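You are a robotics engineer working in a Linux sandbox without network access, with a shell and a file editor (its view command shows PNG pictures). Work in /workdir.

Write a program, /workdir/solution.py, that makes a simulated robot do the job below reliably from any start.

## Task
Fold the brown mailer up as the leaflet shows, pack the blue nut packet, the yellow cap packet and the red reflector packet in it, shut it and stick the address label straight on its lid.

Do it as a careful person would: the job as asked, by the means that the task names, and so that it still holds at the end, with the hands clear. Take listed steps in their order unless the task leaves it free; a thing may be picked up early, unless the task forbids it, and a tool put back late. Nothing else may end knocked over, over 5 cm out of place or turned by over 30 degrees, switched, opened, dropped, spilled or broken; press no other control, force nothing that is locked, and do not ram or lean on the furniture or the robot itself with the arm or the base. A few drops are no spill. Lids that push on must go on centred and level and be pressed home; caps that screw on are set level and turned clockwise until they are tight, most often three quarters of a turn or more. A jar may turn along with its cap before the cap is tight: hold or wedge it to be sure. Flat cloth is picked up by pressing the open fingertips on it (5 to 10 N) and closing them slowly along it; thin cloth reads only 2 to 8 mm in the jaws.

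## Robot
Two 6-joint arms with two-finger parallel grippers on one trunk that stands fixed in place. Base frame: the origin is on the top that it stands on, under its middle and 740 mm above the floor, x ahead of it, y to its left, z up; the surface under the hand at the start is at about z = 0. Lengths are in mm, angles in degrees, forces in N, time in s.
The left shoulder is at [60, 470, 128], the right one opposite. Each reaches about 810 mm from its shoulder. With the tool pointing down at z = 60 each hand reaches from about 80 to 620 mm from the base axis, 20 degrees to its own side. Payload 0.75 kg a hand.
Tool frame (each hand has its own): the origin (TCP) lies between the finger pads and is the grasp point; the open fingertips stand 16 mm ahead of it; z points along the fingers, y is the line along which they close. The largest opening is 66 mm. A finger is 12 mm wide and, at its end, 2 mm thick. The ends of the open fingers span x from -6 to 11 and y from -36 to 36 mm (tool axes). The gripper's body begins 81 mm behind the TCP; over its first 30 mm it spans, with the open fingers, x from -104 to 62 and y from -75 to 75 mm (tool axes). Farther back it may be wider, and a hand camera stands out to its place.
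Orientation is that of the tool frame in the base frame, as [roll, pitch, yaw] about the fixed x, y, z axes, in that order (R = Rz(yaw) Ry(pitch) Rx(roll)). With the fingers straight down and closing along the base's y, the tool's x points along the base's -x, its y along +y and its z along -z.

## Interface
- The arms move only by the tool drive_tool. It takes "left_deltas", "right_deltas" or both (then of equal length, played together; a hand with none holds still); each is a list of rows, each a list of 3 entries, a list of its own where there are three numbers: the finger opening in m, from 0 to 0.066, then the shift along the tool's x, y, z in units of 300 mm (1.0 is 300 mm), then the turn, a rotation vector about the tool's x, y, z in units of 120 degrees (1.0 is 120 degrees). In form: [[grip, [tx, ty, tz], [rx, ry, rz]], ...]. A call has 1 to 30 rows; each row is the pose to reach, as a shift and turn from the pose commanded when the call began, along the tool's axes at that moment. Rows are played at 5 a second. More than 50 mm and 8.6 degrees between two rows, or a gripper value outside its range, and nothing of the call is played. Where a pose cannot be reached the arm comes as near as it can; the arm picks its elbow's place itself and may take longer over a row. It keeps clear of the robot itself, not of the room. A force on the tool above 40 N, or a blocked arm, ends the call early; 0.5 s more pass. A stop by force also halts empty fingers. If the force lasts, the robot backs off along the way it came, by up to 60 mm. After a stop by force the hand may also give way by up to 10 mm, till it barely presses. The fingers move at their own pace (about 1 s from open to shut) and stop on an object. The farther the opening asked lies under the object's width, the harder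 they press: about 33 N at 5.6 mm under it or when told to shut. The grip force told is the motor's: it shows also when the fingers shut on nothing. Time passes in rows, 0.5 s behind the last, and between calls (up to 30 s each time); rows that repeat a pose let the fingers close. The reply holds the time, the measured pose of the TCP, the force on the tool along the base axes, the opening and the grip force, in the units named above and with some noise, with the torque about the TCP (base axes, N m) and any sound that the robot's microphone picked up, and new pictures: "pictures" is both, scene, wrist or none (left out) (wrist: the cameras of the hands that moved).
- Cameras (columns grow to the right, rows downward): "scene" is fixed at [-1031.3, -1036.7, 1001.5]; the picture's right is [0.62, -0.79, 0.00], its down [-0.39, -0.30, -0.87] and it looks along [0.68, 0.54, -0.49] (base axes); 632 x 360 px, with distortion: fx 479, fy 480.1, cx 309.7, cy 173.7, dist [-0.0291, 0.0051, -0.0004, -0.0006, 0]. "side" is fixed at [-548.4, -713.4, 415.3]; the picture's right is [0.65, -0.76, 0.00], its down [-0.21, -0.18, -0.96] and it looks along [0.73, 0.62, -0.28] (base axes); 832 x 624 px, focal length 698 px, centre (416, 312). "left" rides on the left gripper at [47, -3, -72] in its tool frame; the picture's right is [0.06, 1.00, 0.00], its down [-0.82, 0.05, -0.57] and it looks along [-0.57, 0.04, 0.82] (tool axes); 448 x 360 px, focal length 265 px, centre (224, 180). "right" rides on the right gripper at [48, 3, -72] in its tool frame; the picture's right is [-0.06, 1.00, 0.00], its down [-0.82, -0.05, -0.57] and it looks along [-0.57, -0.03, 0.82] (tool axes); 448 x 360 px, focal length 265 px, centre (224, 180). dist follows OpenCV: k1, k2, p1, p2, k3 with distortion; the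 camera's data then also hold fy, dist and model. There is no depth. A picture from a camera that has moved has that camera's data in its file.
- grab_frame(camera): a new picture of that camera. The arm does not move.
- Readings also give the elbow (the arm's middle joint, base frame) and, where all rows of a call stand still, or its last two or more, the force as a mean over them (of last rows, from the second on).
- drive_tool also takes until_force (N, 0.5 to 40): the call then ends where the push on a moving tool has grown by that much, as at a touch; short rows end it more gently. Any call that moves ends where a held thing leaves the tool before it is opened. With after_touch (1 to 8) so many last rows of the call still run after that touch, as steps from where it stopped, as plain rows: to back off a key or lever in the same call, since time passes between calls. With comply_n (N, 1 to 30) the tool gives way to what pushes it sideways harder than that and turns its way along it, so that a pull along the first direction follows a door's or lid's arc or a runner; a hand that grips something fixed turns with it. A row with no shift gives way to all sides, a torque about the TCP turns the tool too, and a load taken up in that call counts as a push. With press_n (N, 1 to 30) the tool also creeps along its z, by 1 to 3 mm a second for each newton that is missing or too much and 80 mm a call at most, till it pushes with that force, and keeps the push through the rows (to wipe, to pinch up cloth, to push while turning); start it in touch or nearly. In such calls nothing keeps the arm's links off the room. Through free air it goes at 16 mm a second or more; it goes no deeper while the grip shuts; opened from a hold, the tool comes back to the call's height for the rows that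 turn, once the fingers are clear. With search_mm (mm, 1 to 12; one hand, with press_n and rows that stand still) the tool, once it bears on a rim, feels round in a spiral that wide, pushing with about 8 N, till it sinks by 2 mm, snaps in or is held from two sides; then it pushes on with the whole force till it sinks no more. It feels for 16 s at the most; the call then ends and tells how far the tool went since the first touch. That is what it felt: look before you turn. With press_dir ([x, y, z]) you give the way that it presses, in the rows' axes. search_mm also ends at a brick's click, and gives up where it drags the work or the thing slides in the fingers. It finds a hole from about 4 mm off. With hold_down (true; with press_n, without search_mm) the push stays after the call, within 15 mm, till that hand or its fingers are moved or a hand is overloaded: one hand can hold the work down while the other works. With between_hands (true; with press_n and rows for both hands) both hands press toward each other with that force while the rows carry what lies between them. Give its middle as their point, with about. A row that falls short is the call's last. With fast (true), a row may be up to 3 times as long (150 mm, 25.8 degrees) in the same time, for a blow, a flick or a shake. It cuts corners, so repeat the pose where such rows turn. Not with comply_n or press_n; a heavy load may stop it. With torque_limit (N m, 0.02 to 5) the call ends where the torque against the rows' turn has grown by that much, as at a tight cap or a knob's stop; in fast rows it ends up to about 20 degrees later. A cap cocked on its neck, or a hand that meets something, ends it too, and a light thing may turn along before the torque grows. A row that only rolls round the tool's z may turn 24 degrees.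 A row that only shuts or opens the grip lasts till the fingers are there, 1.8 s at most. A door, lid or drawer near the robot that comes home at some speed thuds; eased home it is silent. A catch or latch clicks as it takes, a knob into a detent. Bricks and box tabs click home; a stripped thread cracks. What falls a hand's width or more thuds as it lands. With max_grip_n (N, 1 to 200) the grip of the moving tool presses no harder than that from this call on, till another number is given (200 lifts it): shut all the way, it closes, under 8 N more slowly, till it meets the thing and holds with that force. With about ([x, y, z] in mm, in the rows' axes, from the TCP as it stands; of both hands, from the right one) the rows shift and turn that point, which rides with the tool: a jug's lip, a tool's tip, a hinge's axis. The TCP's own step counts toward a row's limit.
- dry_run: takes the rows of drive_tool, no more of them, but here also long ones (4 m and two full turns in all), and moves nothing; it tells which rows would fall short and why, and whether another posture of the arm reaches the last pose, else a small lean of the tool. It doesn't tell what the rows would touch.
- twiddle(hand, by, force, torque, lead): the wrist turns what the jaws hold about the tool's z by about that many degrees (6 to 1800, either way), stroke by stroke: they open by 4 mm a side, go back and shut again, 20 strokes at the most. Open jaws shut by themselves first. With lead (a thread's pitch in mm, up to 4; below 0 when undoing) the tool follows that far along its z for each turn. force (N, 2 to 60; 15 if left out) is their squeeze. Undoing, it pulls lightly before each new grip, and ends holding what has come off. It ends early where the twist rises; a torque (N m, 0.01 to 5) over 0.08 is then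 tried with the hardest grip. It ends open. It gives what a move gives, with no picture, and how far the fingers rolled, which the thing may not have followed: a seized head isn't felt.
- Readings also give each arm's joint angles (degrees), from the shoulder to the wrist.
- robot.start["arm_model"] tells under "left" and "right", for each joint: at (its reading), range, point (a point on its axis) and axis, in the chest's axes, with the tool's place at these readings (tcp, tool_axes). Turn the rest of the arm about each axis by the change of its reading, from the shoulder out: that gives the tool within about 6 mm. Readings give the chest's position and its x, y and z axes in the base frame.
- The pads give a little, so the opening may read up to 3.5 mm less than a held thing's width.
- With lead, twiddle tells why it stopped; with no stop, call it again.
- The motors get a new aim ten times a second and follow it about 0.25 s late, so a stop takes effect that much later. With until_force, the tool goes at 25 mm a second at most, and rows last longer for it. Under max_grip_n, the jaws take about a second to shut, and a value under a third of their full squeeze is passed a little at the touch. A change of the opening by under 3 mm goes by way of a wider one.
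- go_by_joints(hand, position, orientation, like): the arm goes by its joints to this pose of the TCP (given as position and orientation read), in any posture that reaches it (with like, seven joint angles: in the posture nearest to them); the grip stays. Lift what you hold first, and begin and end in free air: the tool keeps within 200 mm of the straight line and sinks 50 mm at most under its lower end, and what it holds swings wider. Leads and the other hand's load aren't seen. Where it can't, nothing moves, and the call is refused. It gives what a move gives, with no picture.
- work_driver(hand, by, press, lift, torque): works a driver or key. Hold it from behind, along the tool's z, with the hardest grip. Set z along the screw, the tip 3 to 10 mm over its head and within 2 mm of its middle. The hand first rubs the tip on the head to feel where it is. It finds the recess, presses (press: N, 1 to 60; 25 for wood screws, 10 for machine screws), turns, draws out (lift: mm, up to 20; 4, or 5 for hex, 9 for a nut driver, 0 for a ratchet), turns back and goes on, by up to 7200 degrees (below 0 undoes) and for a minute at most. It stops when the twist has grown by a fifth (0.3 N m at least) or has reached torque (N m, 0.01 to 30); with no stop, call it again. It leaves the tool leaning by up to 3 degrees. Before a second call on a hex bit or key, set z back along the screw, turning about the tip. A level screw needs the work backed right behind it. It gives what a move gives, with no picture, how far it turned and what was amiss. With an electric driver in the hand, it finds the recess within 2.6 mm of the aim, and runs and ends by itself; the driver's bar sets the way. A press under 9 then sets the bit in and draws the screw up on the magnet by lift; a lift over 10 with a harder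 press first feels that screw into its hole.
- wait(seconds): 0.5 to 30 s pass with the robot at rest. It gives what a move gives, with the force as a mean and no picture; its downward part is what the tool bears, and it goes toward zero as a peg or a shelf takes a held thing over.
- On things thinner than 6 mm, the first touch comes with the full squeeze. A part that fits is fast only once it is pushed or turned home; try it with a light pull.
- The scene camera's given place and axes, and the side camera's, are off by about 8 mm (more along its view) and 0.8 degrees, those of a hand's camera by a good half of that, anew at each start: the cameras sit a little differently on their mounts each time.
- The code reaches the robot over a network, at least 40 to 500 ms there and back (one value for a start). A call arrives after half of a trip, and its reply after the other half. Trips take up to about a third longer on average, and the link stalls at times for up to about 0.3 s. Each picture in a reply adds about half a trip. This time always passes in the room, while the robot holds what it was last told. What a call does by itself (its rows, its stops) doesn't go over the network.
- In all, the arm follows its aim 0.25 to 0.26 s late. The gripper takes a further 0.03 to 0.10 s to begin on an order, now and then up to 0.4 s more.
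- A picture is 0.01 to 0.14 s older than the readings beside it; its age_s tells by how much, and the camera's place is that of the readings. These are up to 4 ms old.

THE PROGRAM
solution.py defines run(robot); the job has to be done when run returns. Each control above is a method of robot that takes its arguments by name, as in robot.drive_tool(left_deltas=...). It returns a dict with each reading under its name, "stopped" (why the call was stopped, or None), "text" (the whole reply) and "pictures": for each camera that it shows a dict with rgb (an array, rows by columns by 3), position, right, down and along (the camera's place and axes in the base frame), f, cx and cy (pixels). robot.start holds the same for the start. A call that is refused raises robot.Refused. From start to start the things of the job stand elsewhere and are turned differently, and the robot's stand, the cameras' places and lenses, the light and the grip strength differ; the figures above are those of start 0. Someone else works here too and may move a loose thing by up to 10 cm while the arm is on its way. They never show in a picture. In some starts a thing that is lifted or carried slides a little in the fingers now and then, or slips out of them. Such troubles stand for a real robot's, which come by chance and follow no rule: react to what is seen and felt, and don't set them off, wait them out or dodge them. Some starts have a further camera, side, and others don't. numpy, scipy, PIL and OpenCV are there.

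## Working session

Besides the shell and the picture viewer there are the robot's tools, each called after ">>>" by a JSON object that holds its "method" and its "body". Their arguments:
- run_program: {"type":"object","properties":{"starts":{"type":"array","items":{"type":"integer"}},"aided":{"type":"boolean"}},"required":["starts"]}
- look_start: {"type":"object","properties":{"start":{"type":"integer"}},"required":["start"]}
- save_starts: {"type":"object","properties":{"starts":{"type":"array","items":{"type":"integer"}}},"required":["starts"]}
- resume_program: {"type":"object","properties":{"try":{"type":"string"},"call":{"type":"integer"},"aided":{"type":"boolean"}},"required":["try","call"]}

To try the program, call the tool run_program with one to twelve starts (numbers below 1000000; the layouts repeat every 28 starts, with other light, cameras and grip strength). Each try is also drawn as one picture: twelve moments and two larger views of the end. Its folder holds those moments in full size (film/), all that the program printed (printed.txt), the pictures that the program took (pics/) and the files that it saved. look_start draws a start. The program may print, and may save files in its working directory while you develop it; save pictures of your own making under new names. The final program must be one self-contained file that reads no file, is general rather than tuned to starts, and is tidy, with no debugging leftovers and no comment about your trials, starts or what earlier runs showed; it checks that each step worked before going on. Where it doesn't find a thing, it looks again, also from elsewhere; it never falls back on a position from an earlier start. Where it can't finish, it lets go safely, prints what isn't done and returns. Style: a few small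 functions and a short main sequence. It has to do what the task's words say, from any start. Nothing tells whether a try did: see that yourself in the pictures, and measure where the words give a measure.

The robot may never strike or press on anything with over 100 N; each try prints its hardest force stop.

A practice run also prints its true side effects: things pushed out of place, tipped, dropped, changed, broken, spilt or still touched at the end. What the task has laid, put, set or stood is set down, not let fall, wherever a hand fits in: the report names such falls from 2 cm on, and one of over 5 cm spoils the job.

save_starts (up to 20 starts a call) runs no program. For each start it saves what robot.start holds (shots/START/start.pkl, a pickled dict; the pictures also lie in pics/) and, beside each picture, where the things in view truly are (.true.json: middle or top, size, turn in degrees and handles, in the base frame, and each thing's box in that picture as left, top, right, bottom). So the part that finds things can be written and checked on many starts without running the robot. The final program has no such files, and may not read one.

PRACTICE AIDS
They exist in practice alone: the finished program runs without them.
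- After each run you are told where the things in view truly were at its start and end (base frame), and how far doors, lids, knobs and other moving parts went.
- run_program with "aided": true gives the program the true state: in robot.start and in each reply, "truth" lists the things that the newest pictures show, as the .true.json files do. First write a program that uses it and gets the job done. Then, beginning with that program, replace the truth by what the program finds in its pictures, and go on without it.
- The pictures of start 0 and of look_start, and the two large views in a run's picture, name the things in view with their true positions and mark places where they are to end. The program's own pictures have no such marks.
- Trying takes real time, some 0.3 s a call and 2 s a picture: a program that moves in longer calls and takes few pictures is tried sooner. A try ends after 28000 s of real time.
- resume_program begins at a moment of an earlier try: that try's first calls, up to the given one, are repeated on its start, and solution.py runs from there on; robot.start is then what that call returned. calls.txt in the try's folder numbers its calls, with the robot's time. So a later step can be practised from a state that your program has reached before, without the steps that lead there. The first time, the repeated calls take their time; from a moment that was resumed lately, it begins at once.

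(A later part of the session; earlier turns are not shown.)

>>> {"method": "run_program", "body": {"starts": [153,154,155,156,157,158,159,160,161,162,163,164], "aided": false}}

```text
start 153: the program ran to its end; ended at 1018 s after 477 calls; force stops 0; side effects: none; picture: runs/060_start153/film.png
truly, at the start (base frame, mm): brown mailer middle [118.0, 184.0, 2.0], turned -68.0 degrees; blue nut packet middle [8.0, -140.0, 20.0], turned 0.0 degrees; brown mailer inside top [122.0, 186.0, 3.0], turned -68.0 degrees; yellow cap packet middle [16.0, -219.0, 20.0], turned 4.0 degrees; red reflector packet middle [110.0, -176.0, 20.0], turned -86.0 degrees; address label middle [208.0, -173.0, 87.0], turned -88.0 degrees; label feeder middle [251.0, -171.0, 49.0], turned -88.0 degrees; brown mailer right lid wing middle [318.0, 147.0, 2.0], turned to 0.0 degrees (shut 90.0, open 0.0); brown mailer right back ear middle [241.0, 104.0, 2.0], turned to 0.0 degrees (shut 90.0, open 0.0); mailer leaflet middle [523.0, 228.0, 133.0], turned -80.0 degrees; brown mailer right inner wall middle [189.0, 5.0, 2.0], turned to 0.0 degrees (shut 90.0, open 0.0); brown mailer right wall top middle [178.0, 35.0, 2.0], turned to 0.0 degrees (shut 90.0, open 0.0); brown mailer right outer wall middle [165.0, 65.0, 2.0], turned to -0.0 degrees (shut 90.0, open 0.0); brown mailer lid middle [277.0, 247.0, 2.0], turned to -0.0 degrees (shut 90.0, open 0.0); brown mailer back wall middle [198.0, 216.0, 2.0], turned to -0.0 degrees (shut 90.0, open 0.0); brown mailer tuck flap middle [352.0, 277.0, 2.0], turned to -0.0 degrees (shut 90.0, open 0.0)
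truly, at the end (base frame, mm): brown mailer middle [265.0, 69.0, 2.0], turned -92.0 degrees; blue nut packet middle [268.0, 10.0, 11.0], turned -178.0 degrees; brown mailer inside top [269.0, 69.0, 3.0], turned -92.0 degrees; yellow cap packet middle [272.0, 124.0, 11.0], turned 177.0 degrees; red reflector packet middle [269.0, 69.0, 11.0], turned -2.0 degrees; address label middle [267.0, 51.0, 60.0], turned -92.0 degrees; brown mailer right wall top middle [261.0, -26.0, 61.0], turned to 79.3 degrees (shut 90.0, open 0.0); brown mailer left wall top middle [269.0, 164.0, 61.0], turned to 80.3 degrees (shut 90.0, open 0.0); label feeder middle [251.0, -171.0, 49.0], turned -88.0 degrees; brown mailer right front ear middle [227.0, -24.0, 32.0], turned to 89.5 degrees (shut 90.0, open 0.0); brown mailer right lid wing middle [266.0, -18.0, 36.0], turned to 89.0 degrees (shut 90.0, open 0.0); brown mailer left front ear middle [235.0, 166.0, 32.0], turned to 89.5 degrees (shut 90.0, open 0.0); brown mailer right outer wall middle [261.0, -29.0, 31.0], turned to 89.6 degrees (shut 90.0, open 0.0); brown mailer right inner wall middle [261.0, -22.0, 33.0], turned to 99.9 degrees (shut 90.0, open 0.0); brown mailer left lid wing middle [274.0, 156.0, 37.0], turned to 89.0 degrees (shut 90.0, open 0.0); brown mailer left outer wall middle [269.0, 168.0, 31.0], turned to 89.6 degrees (shut 90.0, open 0.0)
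truly, parts that move: brown mailer right lid wing turns from 90 (shut) to 0 (open) degrees: 0 at the start, 0 to 164.3 on the way, 89 at the end; brown mailer right back ear turns from 90 (shut) to 0 (open) degrees: 0 at the start, -4.8 to 161.2 on the way, 89.5 at the end; brown mailer right inner wall turns from 90 (shut) to 0 (open) degrees: 0 at the start, 0 to 116.5 on the way, 99.9 at the end; brown mailer right wall top turns from 90 (shut) to 0 (open) degrees: 0 at the start, -1 to 91.8 on the way, 79.3 at the end; brown mailer right outer wall turns from 90 (shut) to 0 (open) degrees: -0 at the start, -6.4 to 90.4 on the way, 89.6 at the end; brown mailer lid turns from 90 (shut) to 0 (open) degrees: -0 at the start, -0.1 to 95.3 on the way, 95.3 at the end; brown mailer back wall turns from 90 (shut) to 0 (open) degrees: -0 at the start, -0 to 90.3 on the way, 87.1 at the end; brown mailer tuck flap turns from 90 (shut) to 0 (open) degrees: -0 at the start, -0 to 119 on the way, 83.6 at the end
yellow packet: stopped in row 9 (right hand): the held thing left the tool; the commanded pose is now the measured one
The mailer is packed, shut and labelled.

start 154: the program ran to its end; ended at 1000 s after 460 calls; force stops 0; side effects: none; picture: runs/060_start154/film.png
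truly, at the start (base frame, mm): brown mailer middle [64.0, 181.0, 2.0], turned -107.0 degrees; blue nut packet middle [20.0, -151.0, 20.0], turned -8.0 degrees; brown mailer inside top [68.0, 180.0, 3.0], turned -107.0 degrees; yellow cap packet middle [17.0, -231.0, 20.0], turned -4.0 degrees; red reflector packet middle [116.0, -201.0, 20.0], turned -94.0 degrees; address label middle [213.0, -211.0, 87.0], turned -96.0 degrees; brown mailer right lid wing middle [196.0, 27.0, 2.0], turned to 0.0 degrees (shut 90.0, open 0.0); brown mailer tuck flap middle [304.0, 107.0, 2.0], turned to -0.0 degrees (shut 90.0, open 0.0); brown mailer lid middle [227.0, 131.0, 2.0], turned to -0.0 degrees (shut 90.0, open 0.0); mailer leaflet middle [492.0, 103.0, 133.0], turned -95.0 degrees; label feeder middle [256.0, -215.0, 49.0], turned -96.0 degrees; brown mailer right back ear middle [110.0, 42.0, 2.0], turned to 0.0 degrees (shut 90.0, open 0.0); brown mailer back wall middle [146.0, 156.0, 2.0], turned to -0.0 degrees (shut 90.0, open 0.0); brown mailer left lid wing middle [260.0, 235.0, 2.0], turned to 0.0 degrees (shut 90.0, open 0.0); spares board middle [145.0, -204.0, 6.0], turned -96.0 degrees; brown mailer right outer wall middle [26.0, 59.0, 2.0], turned to -0.0 degrees (shut 90.0, open 0.0)
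truly, at the end (base frame, mm): brown mailer middle [280.0, 44.0, 2.0], turned -94.0 degrees; blue nut packet middle [282.0, -13.0, 11.0], turned 179.0 degrees; brown mailer inside top [284.0, 44.0, 3.0], turned -94.0 degrees; yellow cap packet middle [287.0, 96.0, 11.0], turned 176.0 degrees; red reflector packet middle [285.0, 44.0, 11.0], turned -3.0 degrees; address label middle [279.0, 27.0, 60.0], turned -94.0 degrees; brown mailer left wall top middle [286.0, 139.0, 61.0], turned to 81.3 degrees (shut 90.0, open 0.0); brown mailer right wall top middle [274.0, -51.0, 61.0], turned to 79.9 degrees (shut 90.0, open 0.0); label feeder middle [256.0, -215.0, 49.0], turned -96.0 degrees; brown mailer left front ear middle [252.0, 141.0, 32.0], turned to 89.5 degrees (shut 90.0, open 0.0); brown mailer left lid wing middle [289.0, 131.0, 37.0], turned to 89.0 degrees (shut 90.0, open 0.0); brown mailer left outer wall middle [286.0, 143.0, 31.0], turned to 89.6 degrees (shut 90.0, open 0.0); brown mailer left inner wall middle [286.0, 136.0, 33.0], turned to 97.9 degrees (shut 90.0, open 0.0); brown mailer right front ear middle [240.0, -48.0, 32.0], turned to 89.5 degrees (shut 90.0, open 0.0); brown mailer right lid wing middle [278.0, -43.0, 37.0], turned to 89.0 degrees (shut 90.0, open 0.0); brown mailer right outer wall middle [274.0, -54.0, 31.0], turned to 89.6 degrees (shut 90.0, open 0.0)
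truly, parts that move: brown mailer right lid wing turns from 90 (shut) to 0 (open) degrees: 0 at the start, -0.4 to 166.3 on the way, 89 at the end; brown mailer tuck flap turns from 90 (shut) to 0 (open) degrees: -0 at the start, -0 to 121.1 on the way, 84.8 at the end; brown mailer lid turns from 90 (shut) to 0 (open) degrees: -0 at the start, -0.1 to 94.3 on the way, 94.3 at the end; brown mailer right back ear turns from 90 (shut) to 0 (open) degrees: 0 at the start, -3 to 165.3 on the way, 89.5 at the end; brown mailer back wall turns from 90 (shut) to 0 (open) degrees: -0 at the start, -0.1 to 90.4 on the way, 88.1 at the end; brown mailer left lid wing turns from 90 (shut) to 0 (open) degrees: 0 at the start, -0.2 to 168.4 on the way, 89 at the end; brown mailer right outer wall turns from 90 (shut) to 0 (open) degrees: -0 at the start, -0.1 to 90.4 on the way, 89.6 at the end; brown mailer left back ear turns from 90 (shut) to 0 (open) degrees: 0 at the start, -1.1 to 172 on the way, 89.5 at the end
The mailer is packed, shut and labelled.

start 155: the program ran to its end; ended at 1190 s after 529 calls; force stops 0; side effects: none; picture: runs/060_start155/film.png
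truly, at the start (base frame, mm): brown mailer middle [64.0, 214.0, 2.0], turned -79.0 degrees; blue nut packet middle [6.0, -176.0, 20.0], turned 2.0 degrees; brown mailer inside top [68.0, 215.0, 3.0], turned -79.0 degrees; yellow cap packet middle [16.0, -255.0, 20.0], turned 6.0 degrees; red reflector packet middle [109.0, -209.0, 20.0], turned -84.0 degrees; address label middle [206.0, -203.0, 87.0], turned -86.0 degrees; brown mailer right lid wing middle [252.0, 139.0, 2.0], turned to 0.0 degrees (shut 90.0, open 0.0); brown mailer right back ear middle [169.0, 112.0, 2.0], turned to 0.0 degrees (shut 90.0, open 0.0); mailer leaflet middle [523.0, 126.0, 133.0], turned -93.0 degrees; label feeder middle [249.0, -200.0, 49.0], turned -86.0 degrees; brown mailer right inner wall middle [99.0, 25.0, 2.0], turned to 0.0 degrees (shut 90.0, open 0.0); brown mailer right wall top middle [93.0, 56.0, 2.0], turned to 0.0 degrees (shut 90.0, open 0.0); brown mailer right outer wall middle [87.0, 89.0, 2.0], turned to -0.0 degrees (shut 90.0, open 0.0); brown mailer lid middle [231.0, 246.0, 2.0], turned to -0.0 degrees (shut 90.0, open 0.0); brown mailer tuck flap middle [311.0, 260.0, 2.0], turned to -0.0 degrees (shut 90.0, open 0.0); brown mailer back wall middle [148.0, 230.0, 2.0], turned to -0.0 degrees (shut 90.0, open 0.0)
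truly, at the end (base frame, mm): brown mailer middle [239.0, -15.0, 2.0], turned -86.0 degrees; blue nut packet middle [248.0, -76.0, 11.0], turned -173.0 degrees; brown mailer inside top [243.0, -15.0, 3.0], turned -86.0 degrees; yellow cap packet middle [238.0, 36.0, 11.0], turned -175.0 degrees; red reflector packet middle [241.0, -20.0, 11.0], turned 5.0 degrees; address label middle [373.0, -128.0, 0.0], turned -91.0 degrees; brown mailer left wall top middle [232.0, 80.0, 61.0], turned to 80.6 degrees (shut 90.0, open 0.0); brown mailer right wall top middle [246.0, -110.0, 61.0], turned to 79.0 degrees (shut 90.0, open 0.0); label feeder middle [249.0, -200.0, 49.0], turned -86.0 degrees; brown mailer left lid wing middle [236.0, 72.0, 37.0], turned to 89.0 degrees (shut 90.0, open 0.0); brown mailer left outer wall middle [231.0, 83.0, 31.0], turned to 89.6 degrees (shut 90.0, open 0.0); brown mailer right front ear middle [212.0, -112.0, 32.0], turned to 89.5 degrees (shut 90.0, open 0.0); brown mailer left inner wall middle [232.0, 76.0, 33.0], turned to 98.6 degrees (shut 90.0, open 0.0); brown mailer left back ear middle [264.0, 82.0, 31.0], turned to 89.5 degrees (shut 90.0, open 0.0); brown mailer right lid wing middle [249.0, -102.0, 37.0], turned to 89.0 degrees (shut 90.0, open 0.0); brown mailer right outer wall middle [246.0, -113.0, 31.0], turned to 89.6 degrees (shut 90.0, open 0.0)
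truly, parts that move: brown mailer right lid wing turns from 90 (shut) to 0 (open) degrees: 0 at the start, -0.7 to 165 on the way, 89 at the end; brown mailer right back ear turns from 90 (shut) to 0 (open) degrees: 0 at the start, -5 to 159.1 on the way, 89.5 at the end; brown mailer right inner wall turns from 90 (shut) to 0 (open) degrees: 0 at the start, 0 to 120.5 on the way, 100.1 at the end; brown mailer right wall top turns from 90 (shut) to 0 (open) degrees: 0 at the start, -1 to 94.3 on the way, 79 at the end; brown mailer right outer wall turns from 90 (shut) to 0 (open) degrees: -0 at the start, -4.8 to 90.4 on the way, 89.6 at the end; brown mailer lid turns from 90 (shut) to 0 (open) degrees: -0 at the start, -0.1 to 94.8 on the way, 94.8 at the end; brown mailer tuck flap turns from 90 (shut) to 0 (open) degrees: -0 at the start, -0 to 120.7 on the way, 84.2 at the end; brown mailer back wall turns from 90 (shut) to 0 (open) degrees: -0 at the start, -0 to 91.2 on the way, 87.6 at the end
label: the label is not on the lid
label: the label is not on the lid
label: the label is not on the lid
label: the label is not on the lid
label: the label is not on the lid
Not done: label

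start 156: the program ran to its end; ended at 1081 s after 466 calls; force stops 0; side effects: none; picture: runs/060_start156/film.png
truly, at the start (base frame, mm): brown mailer middle [86.0, 177.0, 2.0], turned -108.0 degrees; blue nut packet middle [28.0, -156.0, 20.0], turned -10.0 degrees; brown mailer inside top [90.0, 176.0, 3.0], turned -108.0 degrees; yellow cap packet middle [23.0, -236.0, 20.0], turned -6.0 degrees; red reflector packet middle [122.0, -210.0, 20.0], turned -96.0 degrees; address label middle [219.0, -223.0, 87.0], turned -98.0 degrees; yellow cloth middle [376.0, 582.0, 18.0], its own corners [[260.0, 544.0, 1.0], [351.0, 577.0, 1.0], [494.0, 676.0, 1.0], [387.0, 536.0, 55.0]], 21% lying open; label feeder middle [262.0, -228.0, 49.0], turned -98.0 degrees; mailer leaflet middle [505.0, 216.0, 133.0], turned -99.0 degrees; brown mailer left lid wing middle [282.0, 228.0, 2.0], turned to 0.0 degrees (shut 90.0, open 0.0); brown mailer left inner wall middle [145.0, 361.0, 2.0], turned to 0.0 degrees (shut 90.0, open 0.0); spares board middle [152.0, -214.0, 6.0], turned -98.0 degrees; brown mailer left back ear middle [203.0, 265.0, 2.0], turned to 0.0 degrees (shut 90.0, open 0.0); brown mailer left wall top middle [135.0, 330.0, 2.0], turned to 0.0 degrees (shut 90.0, open 0.0); brown mailer left outer wall middle [125.0, 299.0, 2.0], turned to -0.0 degrees (shut 90.0, open 0.0)
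truly, at the end (base frame, mm): brown mailer middle [269.0, 51.0, 2.0], turned -93.0 degrees; blue nut packet middle [271.0, -8.0, 11.0], turned 179.0 degrees; brown mailer inside top [273.0, 51.0, 3.0], turned -93.0 degrees; yellow cap packet middle [275.0, 104.0, 11.0], turned 177.0 degrees; red reflector packet middle [274.0, 49.0, 11.0], turned -2.0 degrees; address label middle [269.0, 33.0, 60.0], turned -93.0 degrees; brown mailer right wall top middle [265.0, -44.0, 61.0], turned to 83.3 degrees (shut 90.0, open 0.0); brown mailer left wall top middle [273.0, 146.0, 61.0], turned to 82.5 degrees (shut 90.0, open 0.0); label feeder middle [262.0, -228.0, 49.0], turned -98.0 degrees; brown mailer right front ear middle [231.0, -42.0, 32.0], turned to 89.5 degrees (shut 90.0, open 0.0); brown mailer right lid wing middle [268.0, -36.0, 37.0], turned to 89.0 degrees (shut 90.0, open 0.0); brown mailer right outer wall middle [264.0, -47.0, 31.0], turned to 89.5 degrees (shut 90.0, open 0.0); brown mailer right inner wall middle [265.0, -40.0, 32.0], turned to 96.0 degrees (shut 90.0, open 0.0); brown mailer left lid wing middle [276.0, 138.0, 37.0], turned to 89.0 degrees (shut 90.0, open 0.0); brown mailer left front ear middle [239.0, 148.0, 32.0], turned to 89.5 degrees (shut 90.0, open 0.0); brown mailer left outer wall middle [273.0, 150.0, 31.0], turned to 89.5 degrees (shut 90.0, open 0.0)
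truly, parts that move: brown mailer left lid wing turns from 90 (shut) to 0 (open) degrees: 0 at the start, 0 to 166.7 on the way, 89 at the end; brown mailer left inner wall turns from 90 (shut) to 0 (open) degrees: 0 at the start, 0 to 110 on the way, 96.8 at the end; brown mailer left back ear turns from 90 (shut) to 0 (open) degrees: 0 at the start, -1.1 to 172 on the way, 89.5 at the end; brown mailer left wall top turns from 90 (shut) to 0 (open) degrees: 0 at the start, 0 to 98.2 on the way, 82.5 at the end; brown mailer left outer wall turns from 90 (shut) to 0 (open) degrees: -0 at the start, -0 to 90.4 on the way, 89.5 at the end; brown mailer left front ear turns from 90 (shut) to 0 (open) degrees: -0 at the start, -35.6 to 162.9 on the way, 89.5 at the end; brown mailer back wall turns from 90 (shut) to 0 (open) degrees: -0 at the start, -0 to 91 on the way, 88.3 at the end; brown mailer lid turns from 90 (shut) to 0 (open) degrees: -0 at the start, -0.6 to 94.1 on the way, 94.1 at the end
The mailer is packed, shut and labelled.

start 157: the program ran to its end; ended at 1106 s after 467 calls; force stops 0; side effects: none; picture: runs/060_start157/film.png
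truly, at the start (base frame, mm): brown mailer middle [66.0, 217.0, 2.0], turned -97.0 degrees; blue nut packet middle [33.0, -160.0, 20.0], turned -4.0 degrees; brown mailer inside top [70.0, 216.0, 3.0], turned -97.0 degrees; yellow cap packet middle [35.0, -240.0, 20.0], turned 0.0 degrees; red reflector packet middle [131.0, -204.0, 20.0], turned -90.0 degrees; address label middle [229.0, -207.0, 87.0], turned -92.0 degrees; brown mailer right lid wing middle [223.0, 88.0, 2.0], turned to 0.0 degrees (shut 90.0, open 0.0); brown mailer tuck flap middle [316.0, 186.0, 2.0], turned to -0.0 degrees (shut 90.0, open 0.0); label feeder middle [272.0, -209.0, 49.0], turned -92.0 degrees; brown mailer lid middle [235.0, 196.0, 2.0], turned to -0.0 degrees (shut 90.0, open 0.0); mailer leaflet middle [504.0, 257.0, 133.0], turned -95.0 degrees; brown mailer right back ear middle [136.0, 88.0, 2.0], turned to 0.0 degrees (shut 90.0, open 0.0); brown mailer back wall middle [152.0, 206.0, 2.0], turned to -0.0 degrees (shut 90.0, open 0.0); spares board middle [161.0, -205.0, 6.0], turned -92.0 degrees; brown mailer left lid wing middle [250.0, 304.0, 2.0], turned to 0.0 degrees (shut 90.0, open 0.0); brown mailer right outer wall middle [51.0, 90.0, 2.0], turned to -0.0 degrees (shut 90.0, open 0.0)
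truly, at the end (base frame, mm): brown mailer middle [273.0, 59.0, 2.0], turned -92.0 degrees; blue nut packet middle [276.0, 2.0, 11.0], turned -178.0 degrees; brown mailer inside top [277.0, 59.0, 3.0], turned -92.0 degrees; yellow cap packet middle [278.0, 112.0, 11.0], turned 179.0 degrees; red reflector packet middle [277.0, 59.0, 11.0], turned -1.0 degrees; address label middle [274.0, 41.0, 60.0], turned -92.0 degrees; brown mailer left wall top middle [275.0, 154.0, 61.0], turned to 81.5 degrees (shut 90.0, open 0.0); brown mailer right wall top middle [270.0, -36.0, 61.0], turned to 81.4 degrees (shut 90.0, open 0.0); label feeder middle [272.0, -209.0, 49.0], turned -92.0 degrees; brown mailer left lid wing middle [279.0, 146.0, 37.0], turned to 89.0 degrees (shut 90.0, open 0.0); brown mailer left front ear middle [242.0, 155.0, 32.0], turned to 89.5 degrees (shut 90.0, open 0.0); brown mailer left outer wall middle [276.0, 158.0, 31.0], turned to 89.6 degrees (shut 90.0, open 0.0); brown mailer left inner wall middle [275.0, 150.0, 33.0], turned to 97.8 degrees (shut 90.0, open 0.0); brown mailer left back ear middle [308.0, 153.0, 31.0], turned to 89.5 degrees (shut 90.0, open 0.0); brown mailer right front ear middle [236.0, -35.0, 32.0], turned to 89.5 degrees (shut 90.0, open 0.0); brown mailer right lid wing middle [274.0, -28.0, 37.0], turned to 89.0 degrees (shut 90.0, open 0.0)
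truly, parts that move: brown mailer right lid wing turns from 90 (shut) to 0 (open) degrees: 0 at the start, 0 to 166.9 on the way, 89 at the end; brown mailer tuck flap turns from 90 (shut) to 0 (open) degrees: -0 at the start, -0 to 121.2 on the way, 84.2 at the end; brown mailer lid turns from 90 (shut) to 0 (open) degrees: -0 at the start, -0.1 to 94.8 on the way, 94.8 at the end; brown mailer right back ear turns from 90 (shut) to 0 (open) degrees: 0 at the start, -4.6 to 163 on the way, 89.5 at the end; brown mailer back wall turns from 90 (shut) to 0 (open) degrees: -0 at the start, -0 to 90.4 on the way, 87.6 at the end; brown mailer left lid wing turns from 90 (shut) to 0 (open) degrees: 0 at the start, 0 to 167.4 on the way, 89 at the end; brown mailer right outer wall turns from 90 (shut) to 0 (open) degrees: -0 at the start, -5 to 90.4 on the way, 89.6 at the end; brown mailer left back ear turns from 90 (shut) to 0 (open) degrees: 0 at the start, -1.1 to 170.5 on the way, 89.5 at the end
The mailer is packed, shut and labelled.

start 158: the program ran to its end; ended at 1063 s after 492 calls; force stops 0; side effects: none; picture: runs/060_start158/film.png
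truly, at the start (base frame, mm): brown mailer middle [95.0, 166.0, 2.0], turned -77.0 degrees; blue nut packet middle [6.0, -112.0, 20.0], turned -3.0 degrees; brown mailer inside top [99.0, 167.0, 3.0], turned -77.0 degrees; yellow cap packet middle [9.0, -192.0, 20.0], turned 1.0 degrees; red reflector packet middle [105.0, -155.0, 20.0], turned -89.0 degrees; address label middle [202.0, -157.0, 87.0], turned -91.0 degrees; label feeder middle [245.0, -158.0, 49.0], turned -91.0 degrees; brown mailer right lid wing middle [287.0, 100.0, 2.0], turned to 0.0 degrees (shut 90.0, open 0.0); mailer leaflet middle [530.0, 142.0, 133.0], turned -108.0 degrees; brown mailer right back ear middle [205.0, 69.0, 2.0], turned to 0.0 degrees (shut 90.0, open 0.0); brown mailer tuck flap middle [340.0, 224.0, 2.0], turned to -0.0 degrees (shut 90.0, open 0.0); brown mailer lid middle [261.0, 205.0, 2.0], turned to -0.0 degrees (shut 90.0, open 0.0); brown mailer back wall middle [179.0, 186.0, 2.0], turned to -0.0 degrees (shut 90.0, open 0.0); spares board middle [135.0, -155.0, 6.0], turned -91.0 degrees; brown mailer right wall top middle [132.0, 10.0, 2.0], turned to 0.0 degrees (shut 90.0, open 0.0); brown mailer right outer wall middle [124.0, 42.0, 2.0], turned to -0.0 degrees (shut 90.0, open 0.0)
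truly, at the end (base frame, mm): brown mailer middle [276.0, 54.0, 2.0], turned -93.0 degrees; blue nut packet middle [279.0, -7.0, 11.0], turned 178.0 degrees; brown mailer inside top [280.0, 54.0, 3.0], turned -93.0 degrees; yellow cap packet middle [285.0, 106.0, 11.0], turned 176.0 degrees; red reflector packet middle [280.0, 51.0, 11.0], turned -2.0 degrees; address label middle [274.0, 36.0, 60.0], turned -93.0 degrees; brown mailer left wall top middle [281.0, 149.0, 61.0], turned to 80.8 degrees (shut 90.0, open 0.0); label feeder middle [246.0, -158.0, 49.0], turned -91.0 degrees; brown mailer right wall top middle [271.0, -41.0, 61.0], turned to 80.2 degrees (shut 90.0, open 0.0); brown mailer left front ear middle [247.0, 151.0, 32.0], turned to 89.5 degrees (shut 90.0, open 0.0); brown mailer left lid wing middle [286.0, 141.0, 37.0], turned to 89.0 degrees (shut 90.0, open 0.0); brown mailer left outer wall middle [282.0, 153.0, 31.0], turned to 89.6 degrees (shut 90.0, open 0.0); brown mailer left inner wall middle [281.0, 145.0, 33.0], turned to 98.4 degrees (shut 90.0, open 0.0); brown mailer left back ear middle [314.0, 147.0, 31.0], turned to 89.5 degrees (shut 90.0, open 0.0); brown mailer right front ear middle [237.0, -39.0, 32.0], turned to 89.5 degrees (shut 90.0, open 0.0); brown mailer right lid wing middle [276.0, -33.0, 36.0], turned to 89.0 degrees (shut 90.0, open 0.0)
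truly, parts that move: brown mailer right lid wing turns from 90 (shut) to 0 (open) degrees: 0 at the start, -0.2 to 164.7 on the way, 89 at the end; brown mailer right back ear turns from 90 (shut) to 0 (open) degrees: 0 at the start, -4.5 to 164.6 on the way, 89.5 at the end; brown mailer tuck flap turns from 90 (shut) to 0 (open) degrees: -0 at the start, -0 to 120.9 on the way, 83.6 at the end; brown mailer lid turns from 90 (shut) to 0 (open) degrees: -0 at the start, -0.5 to 95.3 on the way, 95.3 at the end; brown mailer back wall turns from 90 (shut) to 0 (open) degrees: -0 at the start, -0 to 90.6 on the way, 87.1 at the end; brown mailer right wall top turns from 90 (shut) to 0 (open) degrees: 0 at the start, -1.1 to 92.7 on the way, 80.2 at the end; brown mailer right outer wall turns from 90 (shut) to 0 (open) degrees: -0 at the start, -4.7 to 90.4 on the way, 89.6 at the end; brown mailer left lid wing turns from 90 (shut) to 0 (open) degrees: 0 at the start, 0 to 168.4 on the way, 89 at the end
yellow packet: stopped in row 9 (right hand): the held thing left the tool; the commanded pose is now the measured one
The mailer is packed, shut and labelled.

start 159: the program ran to its end; ended at 1184 s after 476 calls; force stops 0; side effects: none; picture: runs/060_start159/film.png
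truly, at the start (base frame, mm): brown mailer middle [121.0, 184.0, 2.0], turned -118.0 degrees; blue nut packet middle [27.0, -123.0, 20.0], turned -12.0 degrees; brown mailer inside top [125.0, 182.0, 3.0], turned -118.0 degrees; yellow cap packet middle [18.0, -202.0, 20.0], turned -8.0 degrees; red reflector packet middle [119.0, -179.0, 20.0], turned -98.0 degrees; address label middle [215.0, -196.0, 87.0], turned -100.0 degrees; label feeder middle [258.0, -203.0, 49.0], turned -100.0 degrees; brown mailer tuck flap middle [343.0, 66.0, 2.0], turned to -0.0 degrees (shut 90.0, open 0.0); brown mailer lid middle [272.0, 104.0, 2.0], turned to -0.0 degrees (shut 90.0, open 0.0); brown mailer right lid wing middle [222.0, 7.0, 2.0], turned to 0.0 degrees (shut 90.0, open 0.0); mailer leaflet middle [533.0, 189.0, 133.0], turned -76.0 degrees; brown mailer left lid wing middle [324.0, 199.0, 2.0], turned to 0.0 degrees (shut 90.0, open 0.0); brown mailer back wall middle [197.0, 143.0, 2.0], turned to -0.0 degrees (shut 90.0, open 0.0); brown mailer right back ear middle [140.0, 38.0, 2.0], turned to 0.0 degrees (shut 90.0, open 0.0); spares board middle [148.0, -184.0, 6.0], turned -100.0 degrees; brown mailer left back ear middle [252.0, 250.0, 2.0], turned to 0.0 degrees (shut 90.0, open 0.0)
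truly, at the end (base frame, mm): brown mailer middle [283.0, 56.0, 2.0], turned -89.0 degrees; blue nut packet middle [288.0, -7.0, 11.0], turned -177.0 degrees; brown mailer inside top [287.0, 56.0, 3.0], turned -89.0 degrees; yellow cap packet middle [290.0, 106.0, 11.0], turned -179.0 degrees; red reflector packet middle [289.0, 51.0, 11.0], turned 1.0 degrees; address label middle [287.0, 37.0, 60.0], turned -89.0 degrees; brown mailer left wall top middle [282.0, 151.0, 61.0], turned to 83.0 degrees (shut 90.0, open 0.0); label feeder middle [258.0, -203.0, 49.0], turned -100.0 degrees; brown mailer right wall top middle [285.0, -40.0, 61.0], turned to 83.2 degrees (shut 90.0, open 0.0); brown mailer left lid wing middle [285.0, 143.0, 37.0], turned to 89.0 degrees (shut 90.0, open 0.0); brown mailer left outer wall middle [282.0, 154.0, 31.0], turned to 89.5 degrees (shut 90.0, open 0.0); brown mailer left front ear middle [248.0, 150.0, 31.0], turned to 89.5 degrees (shut 90.0, open 0.0); brown mailer left inner wall middle [282.0, 147.0, 32.0], turned to 96.2 degrees (shut 90.0, open 0.0); brown mailer left back ear middle [314.0, 151.0, 30.0], turned to 89.5 degrees (shut 90.0, open 0.0); brown mailer right front ear middle [251.0, -40.0, 31.0], turned to 89.5 degrees (shut 90.0, open 0.0); brown mailer right lid wing middle [288.0, -32.0, 37.0], turned to 88.6 degrees (shut 90.0, open 0.0)
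truly, parts that move: brown mailer tuck flap turns from 90 (shut) to 0 (open) degrees: -0 at the start, -0 to 119.8 on the way, 85.6 at the end; brown mailer lid turns from 90 (shut) to 0 (open) degrees: -0 at the start, -0.1 to 93.6 on the way, 93.6 at the end; brown mailer right lid wing turns from 90 (shut) to 0 (open) degrees: 0 at the start, -0.6 to 162.3 on the way, 88.6 at the end; brown mailer left lid wing turns from 90 (shut) to 0 (open) degrees: 0 at the start, -0.2 to 162.8 on the way, 89 at the end; brown mailer back wall turns from 90 (shut) to 0 (open) degrees: -0 at the start, -0 to 91.1 on the way, 88.8 at the end; brown mailer right back ear turns from 90 (shut) to 0 (open) degrees: 0 at the start, -4.8 to 161.5 on the way, 89.5 at the end; brown mailer left back ear turns from 90 (shut) to 0 (open) degrees: 0 at the start, -1.1 to 172 on the way, 89.5 at the end; brown mailer left wall top turns from 90 (shut) to 0 (open) degrees: 0 at the start, 0 to 98.8 on the way, 83 at the end
The mailer is packed, shut and labelled.

start 160: the program ran to its end; ended at 999 s after 465 calls; force stops 0; side effects: none; picture: runs/060_start160/film.png
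truly, at the start (base frame, mm): brown mailer middle [43.0, 206.0, 2.0], turned -78.0 degrees; blue nut packet middle [41.0, -117.0, 20.0], turned -13.0 degrees; brown mailer inside top [47.0, 207.0, 3.0], turned -78.0 degrees; yellow cap packet middle [32.0, -197.0, 20.0], turned -9.0 degrees; red reflector packet middle [133.0, -175.0, 20.0], turned -99.0 degrees; address label middle [229.0, -193.0, 87.0], turned -101.0 degrees; mailer leaflet middle [509.0, 157.0, 133.0], turned -91.0 degrees; label feeder middle [271.0, -201.0, 49.0], turned -101.0 degrees; brown mailer right lid wing middle [233.0, 135.0, 2.0], turned to 0.0 degrees (shut 90.0, open 0.0); brown mailer tuck flap middle [289.0, 258.0, 2.0], turned to -0.0 degrees (shut 90.0, open 0.0); brown mailer right back ear middle [151.0, 107.0, 2.0], turned to 0.0 degrees (shut 90.0, open 0.0); brown mailer lid middle [210.0, 242.0, 2.0], turned to -0.0 degrees (shut 90.0, open 0.0); spares board middle [162.0, -180.0, 6.0], turned -101.0 degrees; brown mailer back wall middle [128.0, 224.0, 2.0], turned to -0.0 degrees (shut 90.0, open 0.0); brown mailer right inner wall middle [83.0, 17.0, 2.0], turned to 0.0 degrees (shut 90.0, open 0.0); brown mailer right wall top middle [77.0, 49.0, 2.0], turned to 0.0 degrees (shut 90.0, open 0.0)
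truly, at the end (base frame, mm): brown mailer middle [278.0, 57.0, 2.0], turned -93.0 degrees; blue nut packet middle [281.0, -1.0, 11.0], turned 179.0 degrees; brown mailer inside top [282.0, 57.0, 3.0], turned -93.0 degrees; yellow cap packet middle [286.0, 109.0, 11.0], turned 177.0 degrees; red reflector packet middle [282.0, 57.0, 11.0], turned -3.0 degrees; address label middle [277.0, 39.0, 60.0], turned -93.0 degrees; brown mailer right wall top middle [273.0, -38.0, 61.0], turned to 78.9 degrees (shut 90.0, open 0.0); brown mailer left wall top middle [282.0, 152.0, 61.0], turned to 81.1 degrees (shut 90.0, open 0.0); label feeder middle [271.0, -201.0, 49.0], turned -101.0 degrees; brown mailer right front ear middle [239.0, -37.0, 32.0], turned to 89.5 degrees (shut 90.0, open 0.0); brown mailer right lid wing middle [278.0, -31.0, 36.0], turned to 89.0 degrees (shut 90.0, open 0.0); brown mailer right outer wall middle [273.0, -42.0, 31.0], turned to 89.6 degrees (shut 90.0, open 0.0); brown mailer right inner wall middle [273.0, -34.0, 33.0], turned to 100.3 degrees (shut 90.0, open 0.0); brown mailer left front ear middle [248.0, 154.0, 32.0], turned to 89.5 degrees (shut 90.0, open 0.0); brown mailer left lid wing middle [286.0, 144.0, 37.0], turned to 89.0 degrees (shut 90.0, open 0.0); brown mailer left outer wall middle [282.0, 155.0, 31.0], turned to 89.6 degrees (shut 90.0, open 0.0)
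truly, parts that move: brown mailer right lid wing turns from 90 (shut) to 0 (open) degrees: 0 at the start, 0 to 165.3 on the way, 89 at the end; brown mailer tuck flap turns from 90 (shut) to 0 (open) degrees: -0 at the start, -0 to 117.4 on the way, 83.7 at the end; brown mailer right back ear turns from 90 (shut) to 0 (open) degrees: 0 at the start, -4.7 to 161.7 on the way, 89.5 at the end; brown mailer lid turns from 90 (shut) to 0 (open) degrees: -0 at the start, -0.1 to 95.2 on the way, 95.2 at the end; brown mailer back wall turns from 90 (shut) to 0 (open) degrees: -0 at the start, -0 to 90.3 on the way, 87.2 at the end; brown mailer right inner wall turns from 90 (shut) to 0 (open) degrees: 0 at the start, 0 to 118.2 on the way, 100.3 at the end; brown mailer right wall top turns from 90 (shut) to 0 (open) degrees: 0 at the start, -0.7 to 90.9 on the way, 78.9 at the end; brown mailer left lid wing turns from 90 (shut) to 0 (open) degrees: 0 at the start, -0.4 to 167.4 on the way, 89 at the end
The mailer is packed, shut and labelled.

start 161: the program ran to its end; ended at 1101 s after 467 calls; force stops 0; side effects: none; picture: runs/060_start161/film.png
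truly, at the start (base frame, mm): brown mailer middle [106.0, 168.0, 2.0], turned -86.0 degrees; blue nut packet middle [36.0, -116.0, 20.0], turned -3.0 degrees; brown mailer inside top [110.0, 168.0, 3.0], turned -86.0 degrees; yellow cap packet middle [40.0, -196.0, 20.0], turned 1.0 degrees; red reflector packet middle [135.0, -157.0, 20.0], turned -89.0 degrees; address label middle [233.0, -159.0, 87.0], turned -91.0 degrees; label feeder middle [276.0, -159.0, 49.0], turned -91.0 degrees; brown mailer right lid wing middle [285.0, 72.0, 2.0], turned to 0.0 degrees (shut 90.0, open 0.0); brown mailer right back ear middle [199.0, 55.0, 2.0], turned to 0.0 degrees (shut 90.0, open 0.0); spares board middle [165.0, -158.0, 6.0], turned -91.0 degrees; brown mailer lid middle [276.0, 181.0, 2.0], turned to -0.0 degrees (shut 90.0, open 0.0); brown mailer back wall middle [192.0, 174.0, 2.0], turned to -0.0 degrees (shut 90.0, open 0.0); brown mailer tuck flap middle [356.0, 187.0, 2.0], turned to -0.0 degrees (shut 90.0, open 0.0); brown mailer right outer wall middle [115.0, 40.0, 2.0], turned to -0.0 degrees (shut 90.0, open 0.0); brown mailer right wall top middle [118.0, 7.0, 2.0], turned to 0.0 degrees (shut 90.0, open 0.0); brown mailer right inner wall middle [120.0, -25.0, 2.0], turned to 0.0 degrees (shut 90.0, open 0.0)
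truly, at the end (base frame, mm): brown mailer middle [272.0, 51.0, 2.0], turned -92.0 degrees; blue nut packet middle [276.0, -5.0, 11.0], turned 179.0 degrees; brown mailer inside top [276.0, 51.0, 3.0], turned -92.0 degrees; yellow cap packet middle [280.0, 105.0, 11.0], turned 178.0 degrees; red reflector packet middle [277.0, 51.0, 11.0], turned -2.0 degrees; address label middle [270.0, 34.0, 60.0], turned -92.0 degrees; brown mailer left wall top middle [276.0, 146.0, 61.0], turned to 82.7 degrees (shut 90.0, open 0.0); brown mailer right wall top middle [269.0, -44.0, 61.0], turned to 83.2 degrees (shut 90.0, open 0.0); label feeder middle [276.0, -159.0, 49.0], turned -91.0 degrees; brown mailer left lid wing middle [280.0, 138.0, 37.0], turned to 89.0 degrees (shut 90.0, open 0.0); brown mailer left front ear middle [243.0, 148.0, 32.0], turned to 89.5 degrees (shut 90.0, open 0.0); brown mailer left outer wall middle [277.0, 150.0, 31.0], turned to 89.5 degrees (shut 90.0, open 0.0); brown mailer left inner wall middle [276.0, 143.0, 32.0], turned to 96.6 degrees (shut 90.0, open 0.0); brown mailer left back ear middle [309.0, 145.0, 31.0], turned to 89.5 degrees (shut 90.0, open 0.0); brown mailer right front ear middle [235.0, -42.0, 32.0], turned to 89.5 degrees (shut 90.0, open 0.0); brown mailer right lid wing middle [273.0, -36.0, 37.0], turned to 89.0 degrees (shut 90.0, open 0.0)
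truly, parts that move: brown mailer right lid wing turns from 90 (shut) to 0 (open) degrees: 0 at the start, 0 to 164.4 on the way, 89 at the end; brown mailer right back ear turns from 90 (shut) to 0 (open) degrees: 0 at the start, -4.5 to 161.6 on the way, 89.5 at the end; brown mailer lid turns from 90 (shut) to 0 (open) degrees: -0 at the start, -0.1 to 94.7 on the way, 94.7 at the end; brown mailer back wall turns from 90 (shut) to 0 (open) degrees: -0 at the start, -0 to 90.8 on the way, 87.7 at the end; brown mailer tuck flap turns from 90 (shut) to 0 (open) degrees: -0 at the start, -0 to 122.5 on the way, 84.4 at the end; brown mailer right outer wall turns from 90 (shut) to 0 (open) degrees: -0 at the start, -2.3 to 90.4 on the way, 89.5 at the end; brown mailer right wall top turns from 90 (shut) to 0 (open) degrees: 0 at the start, -1.1 to 98.1 on the way, 83.2 at the end; brown mailer right inner wall turns from 90 (shut) to 0 (open) degrees: 0 at the start, 0 to 112.5 on the way, 96.1 at the end
The mailer is packed, shut and labelled.

start 162: the program ran to its end; ended at 1038 s after 456 calls; force stops 0; side effects: none; picture: runs/060_start162/film.png
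truly, at the start (base frame, mm): brown mailer middle [107.0, 211.0, 2.0], turned -106.0 degrees; blue nut packet middle [41.0, -157.0, 20.0], turned -3.0 degrees; brown mailer inside top [111.0, 210.0, 3.0], turned -106.0 degrees; yellow cap packet middle [44.0, -238.0, 20.0], turned 1.0 degrees; red reflector packet middle [140.0, -199.0, 20.0], turned -89.0 degrees; address label middle [238.0, -201.0, 87.0], turned -91.0 degrees; label feeder middle [281.0, -202.0, 49.0], turned -91.0 degrees; brown mailer tuck flap middle [349.0, 143.0, 2.0], turned to -0.0 degrees (shut 90.0, open 0.0); brown mailer right lid wing middle [243.0, 60.0, 2.0], turned to 0.0 degrees (shut 90.0, open 0.0); brown mailer lid middle [271.0, 165.0, 2.0], turned to -0.0 degrees (shut 90.0, open 0.0); mailer leaflet middle [522.0, 177.0, 133.0], turned -75.0 degrees; brown mailer right back ear middle [156.0, 73.0, 2.0], turned to 0.0 degrees (shut 90.0, open 0.0); brown mailer back wall middle [190.0, 188.0, 2.0], turned to -0.0 degrees (shut 90.0, open 0.0); brown mailer left lid wing middle [301.0, 269.0, 2.0], turned to 0.0 degrees (shut 90.0, open 0.0); spares board middle [170.0, -200.0, 6.0], turned -91.0 degrees; brown mailer left back ear middle [221.0, 304.0, 2.0], turned to 0.0 degrees (shut 90.0, open 0.0)
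truly, at the end (base frame, mm): brown mailer middle [269.0, 61.0, 2.0], turned -93.0 degrees; blue nut packet middle [273.0, 3.0, 11.0], turned 179.0 degrees; brown mailer inside top [273.0, 60.0, 3.0], turned -93.0 degrees; yellow cap packet middle [276.0, 114.0, 11.0], turned 177.0 degrees; red reflector packet middle [274.0, 60.0, 11.0], turned -3.0 degrees; address label middle [270.0, 40.0, 60.0], turned -93.0 degrees; brown mailer right wall top middle [264.0, -35.0, 61.0], turned to 81.3 degrees (shut 90.0, open 0.0); brown mailer left wall top middle [274.0, 156.0, 61.0], turned to 80.5 degrees (shut 90.0, open 0.0); label feeder middle [281.0, -202.0, 49.0], turned -91.0 degrees; brown mailer right front ear middle [230.0, -33.0, 32.0], turned to 89.5 degrees (shut 90.0, open 0.0); brown mailer right lid wing middle [268.0, -27.0, 37.0], turned to 89.0 degrees (shut 90.0, open 0.0); brown mailer right outer wall middle [264.0, -38.0, 31.0], turned to 89.6 degrees (shut 90.0, open 0.0); brown mailer right inner wall middle [264.0, -31.0, 33.0], turned to 97.9 degrees (shut 90.0, open 0.0); brown mailer left front ear middle [239.0, 157.0, 32.0], turned to 89.5 degrees (shut 90.0, open 0.0); brown mailer left lid wing middle [277.0, 148.0, 37.0], turned to 89.0 degrees (shut 90.0, open 0.0); brown mailer left outer wall middle [274.0, 159.0, 31.0], turned to 89.6 degrees (shut 90.0, open 0.0)
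truly, parts that move: brown mailer tuck flap turns from 90 (shut) to 0 (open) degrees: -0 at the start, -0 to 118.1 on the way, 85.1 at the end; brown mailer right lid wing turns from 90 (shut) to 0 (open) degrees: 0 at the start, -1.3 to 164.3 on the way, 89 at the end; brown mailer lid turns from 90 (shut) to 0 (open) degrees: -0 at the start, -0.1 to 94 on the way, 94 at the end; brown mailer right back ear turns from 90 (shut) to 0 (open) degrees: 0 at the start, -4.4 to 162.1 on the way, 89.5 at the end; brown mailer back wall turns from 90 (shut) to 0 (open) degrees: -0 at the start, -0 to 90.9 on the way, 88.4 at the end; brown mailer left lid wing turns from 90 (shut) to 0 (open) degrees: 0 at the start, -0.3 to 164.6 on the way, 89 at the end; brown mailer left back ear turns from 90 (shut) to 0 (open) degrees: 0 at the start, -1.2 to 170.8 on the way, 89.5 at the end; brown mailer left outer wall turns from 90 (shut) to 0 (open) degrees: -0 at the start, -0 to 90.4 on the way, 89.6 at the end
The mailer is packed, shut and labelled.

start 163: the program ran to its end; ended at 1093 s after 476 calls; force stops 0; side effects: none; picture: runs/060_start163/film.png
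truly, at the start (base frame, mm): brown mailer middle [64.0, 218.0, 2.0], turned -106.0 degrees; blue nut packet middle [17.0, -168.0, 20.0], turned -5.0 degrees; brown mailer inside top [68.0, 217.0, 3.0], turned -106.0 degrees; yellow cap packet middle [18.0, -249.0, 20.0], turned -1.0 degrees; red reflector packet middle [115.0, -213.0, 20.0], turned -91.0 degrees; address label middle [213.0, -218.0, 87.0], turned -93.0 degrees; brown mailer right lid wing middle [198.0, 66.0, 2.0], turned to 0.0 degrees (shut 90.0, open 0.0); brown mailer tuck flap middle [305.0, 147.0, 2.0], turned to -0.0 degrees (shut 90.0, open 0.0); label feeder middle [256.0, -220.0, 49.0], turned -93.0 degrees; brown mailer lid middle [228.0, 170.0, 2.0], turned to -0.0 degrees (shut 90.0, open 0.0); brown mailer right back ear middle [112.0, 79.0, 2.0], turned to 0.0 degrees (shut 90.0, open 0.0); mailer leaflet middle [519.0, 156.0, 133.0], turned -91.0 degrees; brown mailer back wall middle [147.0, 194.0, 2.0], turned to -0.0 degrees (shut 90.0, open 0.0); spares board middle [145.0, -215.0, 6.0], turned -93.0 degrees; brown mailer left lid wing middle [259.0, 274.0, 2.0], turned to 0.0 degrees (shut 90.0, open 0.0); brown mailer right outer wall middle [28.0, 95.0, 2.0], turned to -0.0 degrees (shut 90.0, open 0.0)
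truly, at the end (base frame, mm): brown mailer middle [250.0, 43.0, 2.0], turned -91.0 degrees; blue nut packet middle [259.0, -14.0, 11.0], turned -178.0 degrees; brown mailer inside top [254.0, 43.0, 3.0], turned -91.0 degrees; yellow cap packet middle [262.0, 98.0, 11.0], turned 178.0 degrees; red reflector packet middle [257.0, 43.0, 11.0], turned 1.0 degrees; address label middle [251.0, 25.0, 60.0], turned -91.0 degrees; brown mailer left wall top middle [252.0, 139.0, 61.0], turned to 81.6 degrees (shut 90.0, open 0.0); brown mailer right wall top middle [248.0, -52.0, 61.0], turned to 82.4 degrees (shut 90.0, open 0.0); label feeder middle [256.0, -220.0, 49.0], turned -93.0 degrees; brown mailer left lid wing middle [256.0, 131.0, 37.0], turned to 89.0 degrees (shut 90.0, open 0.0); brown mailer left outer wall middle [252.0, 142.0, 31.0], turned to 89.6 degrees (shut 90.0, open 0.0); brown mailer left inner wall middle [252.0, 135.0, 33.0], turned to 97.6 degrees (shut 90.0, open 0.0); brown mailer left front ear middle [218.0, 139.0, 32.0], turned to 89.5 degrees (shut 90.0, open 0.0); brown mailer left back ear middle [285.0, 138.0, 31.0], turned to 89.5 degrees (shut 90.0, open 0.0); brown mailer right lid wing middle [252.0, -44.0, 37.0], turned to 89.0 degrees (shut 90.0, open 0.0); brown mailer right front ear middle [214.0, -51.0, 32.0], turned to 89.5 degrees (shut 90.0, open 0.0)
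truly, parts that move: brown mailer right lid wing turns from 90 (shut) to 0 (open) degrees: 0 at the start, 0 to 166.7 on the way, 89 at the end; brown mailer tuck flap turns from 90 (shut) to 0 (open) degrees: -0 at the start, -0 to 107.8 on the way, 84.8 at the end; brown mailer lid turns from 90 (shut) to 0 (open) degrees: -0 at the start, -0.1 to 94.3 on the way, 94.3 at the end; brown mailer right back ear turns from 90 (shut) to 0 (open) degrees: 0 at the start, -4.6 to 161.5 on the way, 89.5 at the end; brown mailer back wall turns from 90 (shut) to 0 (open) degrees: -0 at the start, -0 to 89.9 on the way, 88.1 at the end; brown mailer left lid wing turns from 90 (shut) to 0 (open) degrees: 0 at the start, 0 to 169.9 on the way, 89 at the end; brown mailer right outer wall turns from 90 (shut) to 0 (open) degrees: -0 at the start, -3.3 to 90.4 on the way, 89.5 at the end; brown mailer left back ear turns from 90 (shut) to 0 (open) degrees: 0 at the start, -1.1 to 172 on the way, 89.5 at the end
The mailer is packed, shut and labelled.

start 164: the program ran to its end; ended at 1103 s after 477 calls; force stops 0; side effects: none; picture: runs/060_start164/film.png
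truly, at the start (base frame, mm): brown mailer middle [91.0, 179.0, 2.0], turned -117.0 degrees; blue nut packet middle [17.0, -122.0, 20.0], turned -2.0 degrees; brown mailer inside top [95.0, 177.0, 3.0], turned -117.0 degrees; yellow cap packet middle [22.0, -202.0, 20.0], turned 2.0 degrees; red reflector packet middle [117.0, -162.0, 20.0], turned -88.0 degrees; address label middle [215.0, -162.0, 87.0], turned -90.0 degrees; mailer leaflet middle [511.0, 155.0, 133.0], turned -78.0 degrees; brown mailer tuck flap middle [316.0, 66.0, 2.0], turned to -0.0 degrees (shut 90.0, open 0.0); brown mailer lid middle [243.0, 102.0, 2.0], turned to -0.0 degrees (shut 90.0, open 0.0); label feeder middle [258.0, -162.0, 49.0], turned -90.0 degrees; brown mailer left lid wing middle [293.0, 199.0, 2.0], turned to 0.0 degrees (shut 90.0, open 0.0); brown mailer right lid wing middle [195.0, 5.0, 2.0], turned to 0.0 degrees (shut 90.0, open 0.0); brown mailer back wall middle [168.0, 140.0, 2.0], turned to -0.0 degrees (shut 90.0, open 0.0); brown mailer left back ear middle [221.0, 248.0, 2.0], turned to 0.0 degrees (shut 90.0, open 0.0); spares board middle [147.0, -162.0, 6.0], turned -90.0 degrees; brown mailer right back ear middle [113.0, 34.0, 2.0], turned to 0.0 degrees (shut 90.0, open 0.0)
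truly, at the end (base frame, mm): brown mailer middle [280.0, 46.0, 2.0], turned -92.0 degrees; blue nut packet middle [285.0, -10.0, 11.0], turned 178.0 degrees; brown mailer inside top [284.0, 46.0, 3.0], turned -92.0 degrees; yellow cap packet middle [288.0, 97.0, 11.0], turned 177.0 degrees; red reflector packet middle [286.0, 47.0, 11.0], turned -2.0 degrees; address label middle [279.0, 27.0, 60.0], turned -92.0 degrees; brown mailer left wall top middle [284.0, 141.0, 61.0], turned to 81.2 degrees (shut 90.0, open 0.0); label feeder middle [258.0, -162.0, 49.0], turned -90.0 degrees; brown mailer right wall top middle [277.0, -49.0, 61.0], turned to 81.5 degrees (shut 90.0, open 0.0); brown mailer left lid wing middle [289.0, 133.0, 36.0], turned to 89.0 degrees (shut 90.0, open 0.0); brown mailer left front ear middle [250.0, 142.0, 32.0], turned to 89.5 degrees (shut 90.0, open 0.0); brown mailer left outer wall middle [284.0, 144.0, 31.0], turned to 89.5 degrees (shut 90.0, open 0.0); brown mailer left inner wall middle [284.0, 137.0, 33.0], turned to 98.0 degrees (shut 90.0, open 0.0); brown mailer left back ear middle [317.0, 140.0, 31.0], turned to 89.5 degrees (shut 90.0, open 0.0); brown mailer right front ear middle [242.0, -48.0, 32.0], turned to 89.5 degrees (shut 90.0, open 0.0); brown mailer right lid wing middle [282.0, -42.0, 36.0], turned to 89.0 degrees (shut 90.0, open 0.0)
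truly, parts that move: brown mailer tuck flap turns from 90 (shut) to 0 (open) degrees: -0 at the start, -0 to 122.8 on the way, 82.8 at the end; brown mailer lid turns from 90 (shut) to 0 (open) degrees: -0 at the start, -0.1 to 96 on the way, 96 at the end; brown mailer left lid wing turns from 90 (shut) to 0 (open) degrees: 0 at the start, -0.5 to 166.7 on the way, 89 at the end; brown mailer right lid wing turns from 90 (shut) to 0 (open) degrees: 0 at the start, -1.1 to 166.3 on the way, 89 at the end; brown mailer back wall turns from 90 (shut) to 0 (open) degrees: -0 at the start, -0.1 to 90.2 on the way, 86.4 at the end; brown mailer left back ear turns from 90 (shut) to 0 (open) degrees: 0 at the start, -1.1 to 172 on the way, 89.5 at the end; brown mailer right back ear turns from 90 (shut) to 0 (open) degrees: 0 at the start, -3.2 to 161 on the way, 89.5 at the end; brown mailer left inner wall turns from 90 (shut) to 0 (open) degrees: 0 at the start, 0 to 117.4 on the way, 98 at the end
The mailer is packed, shut and labelled.
```

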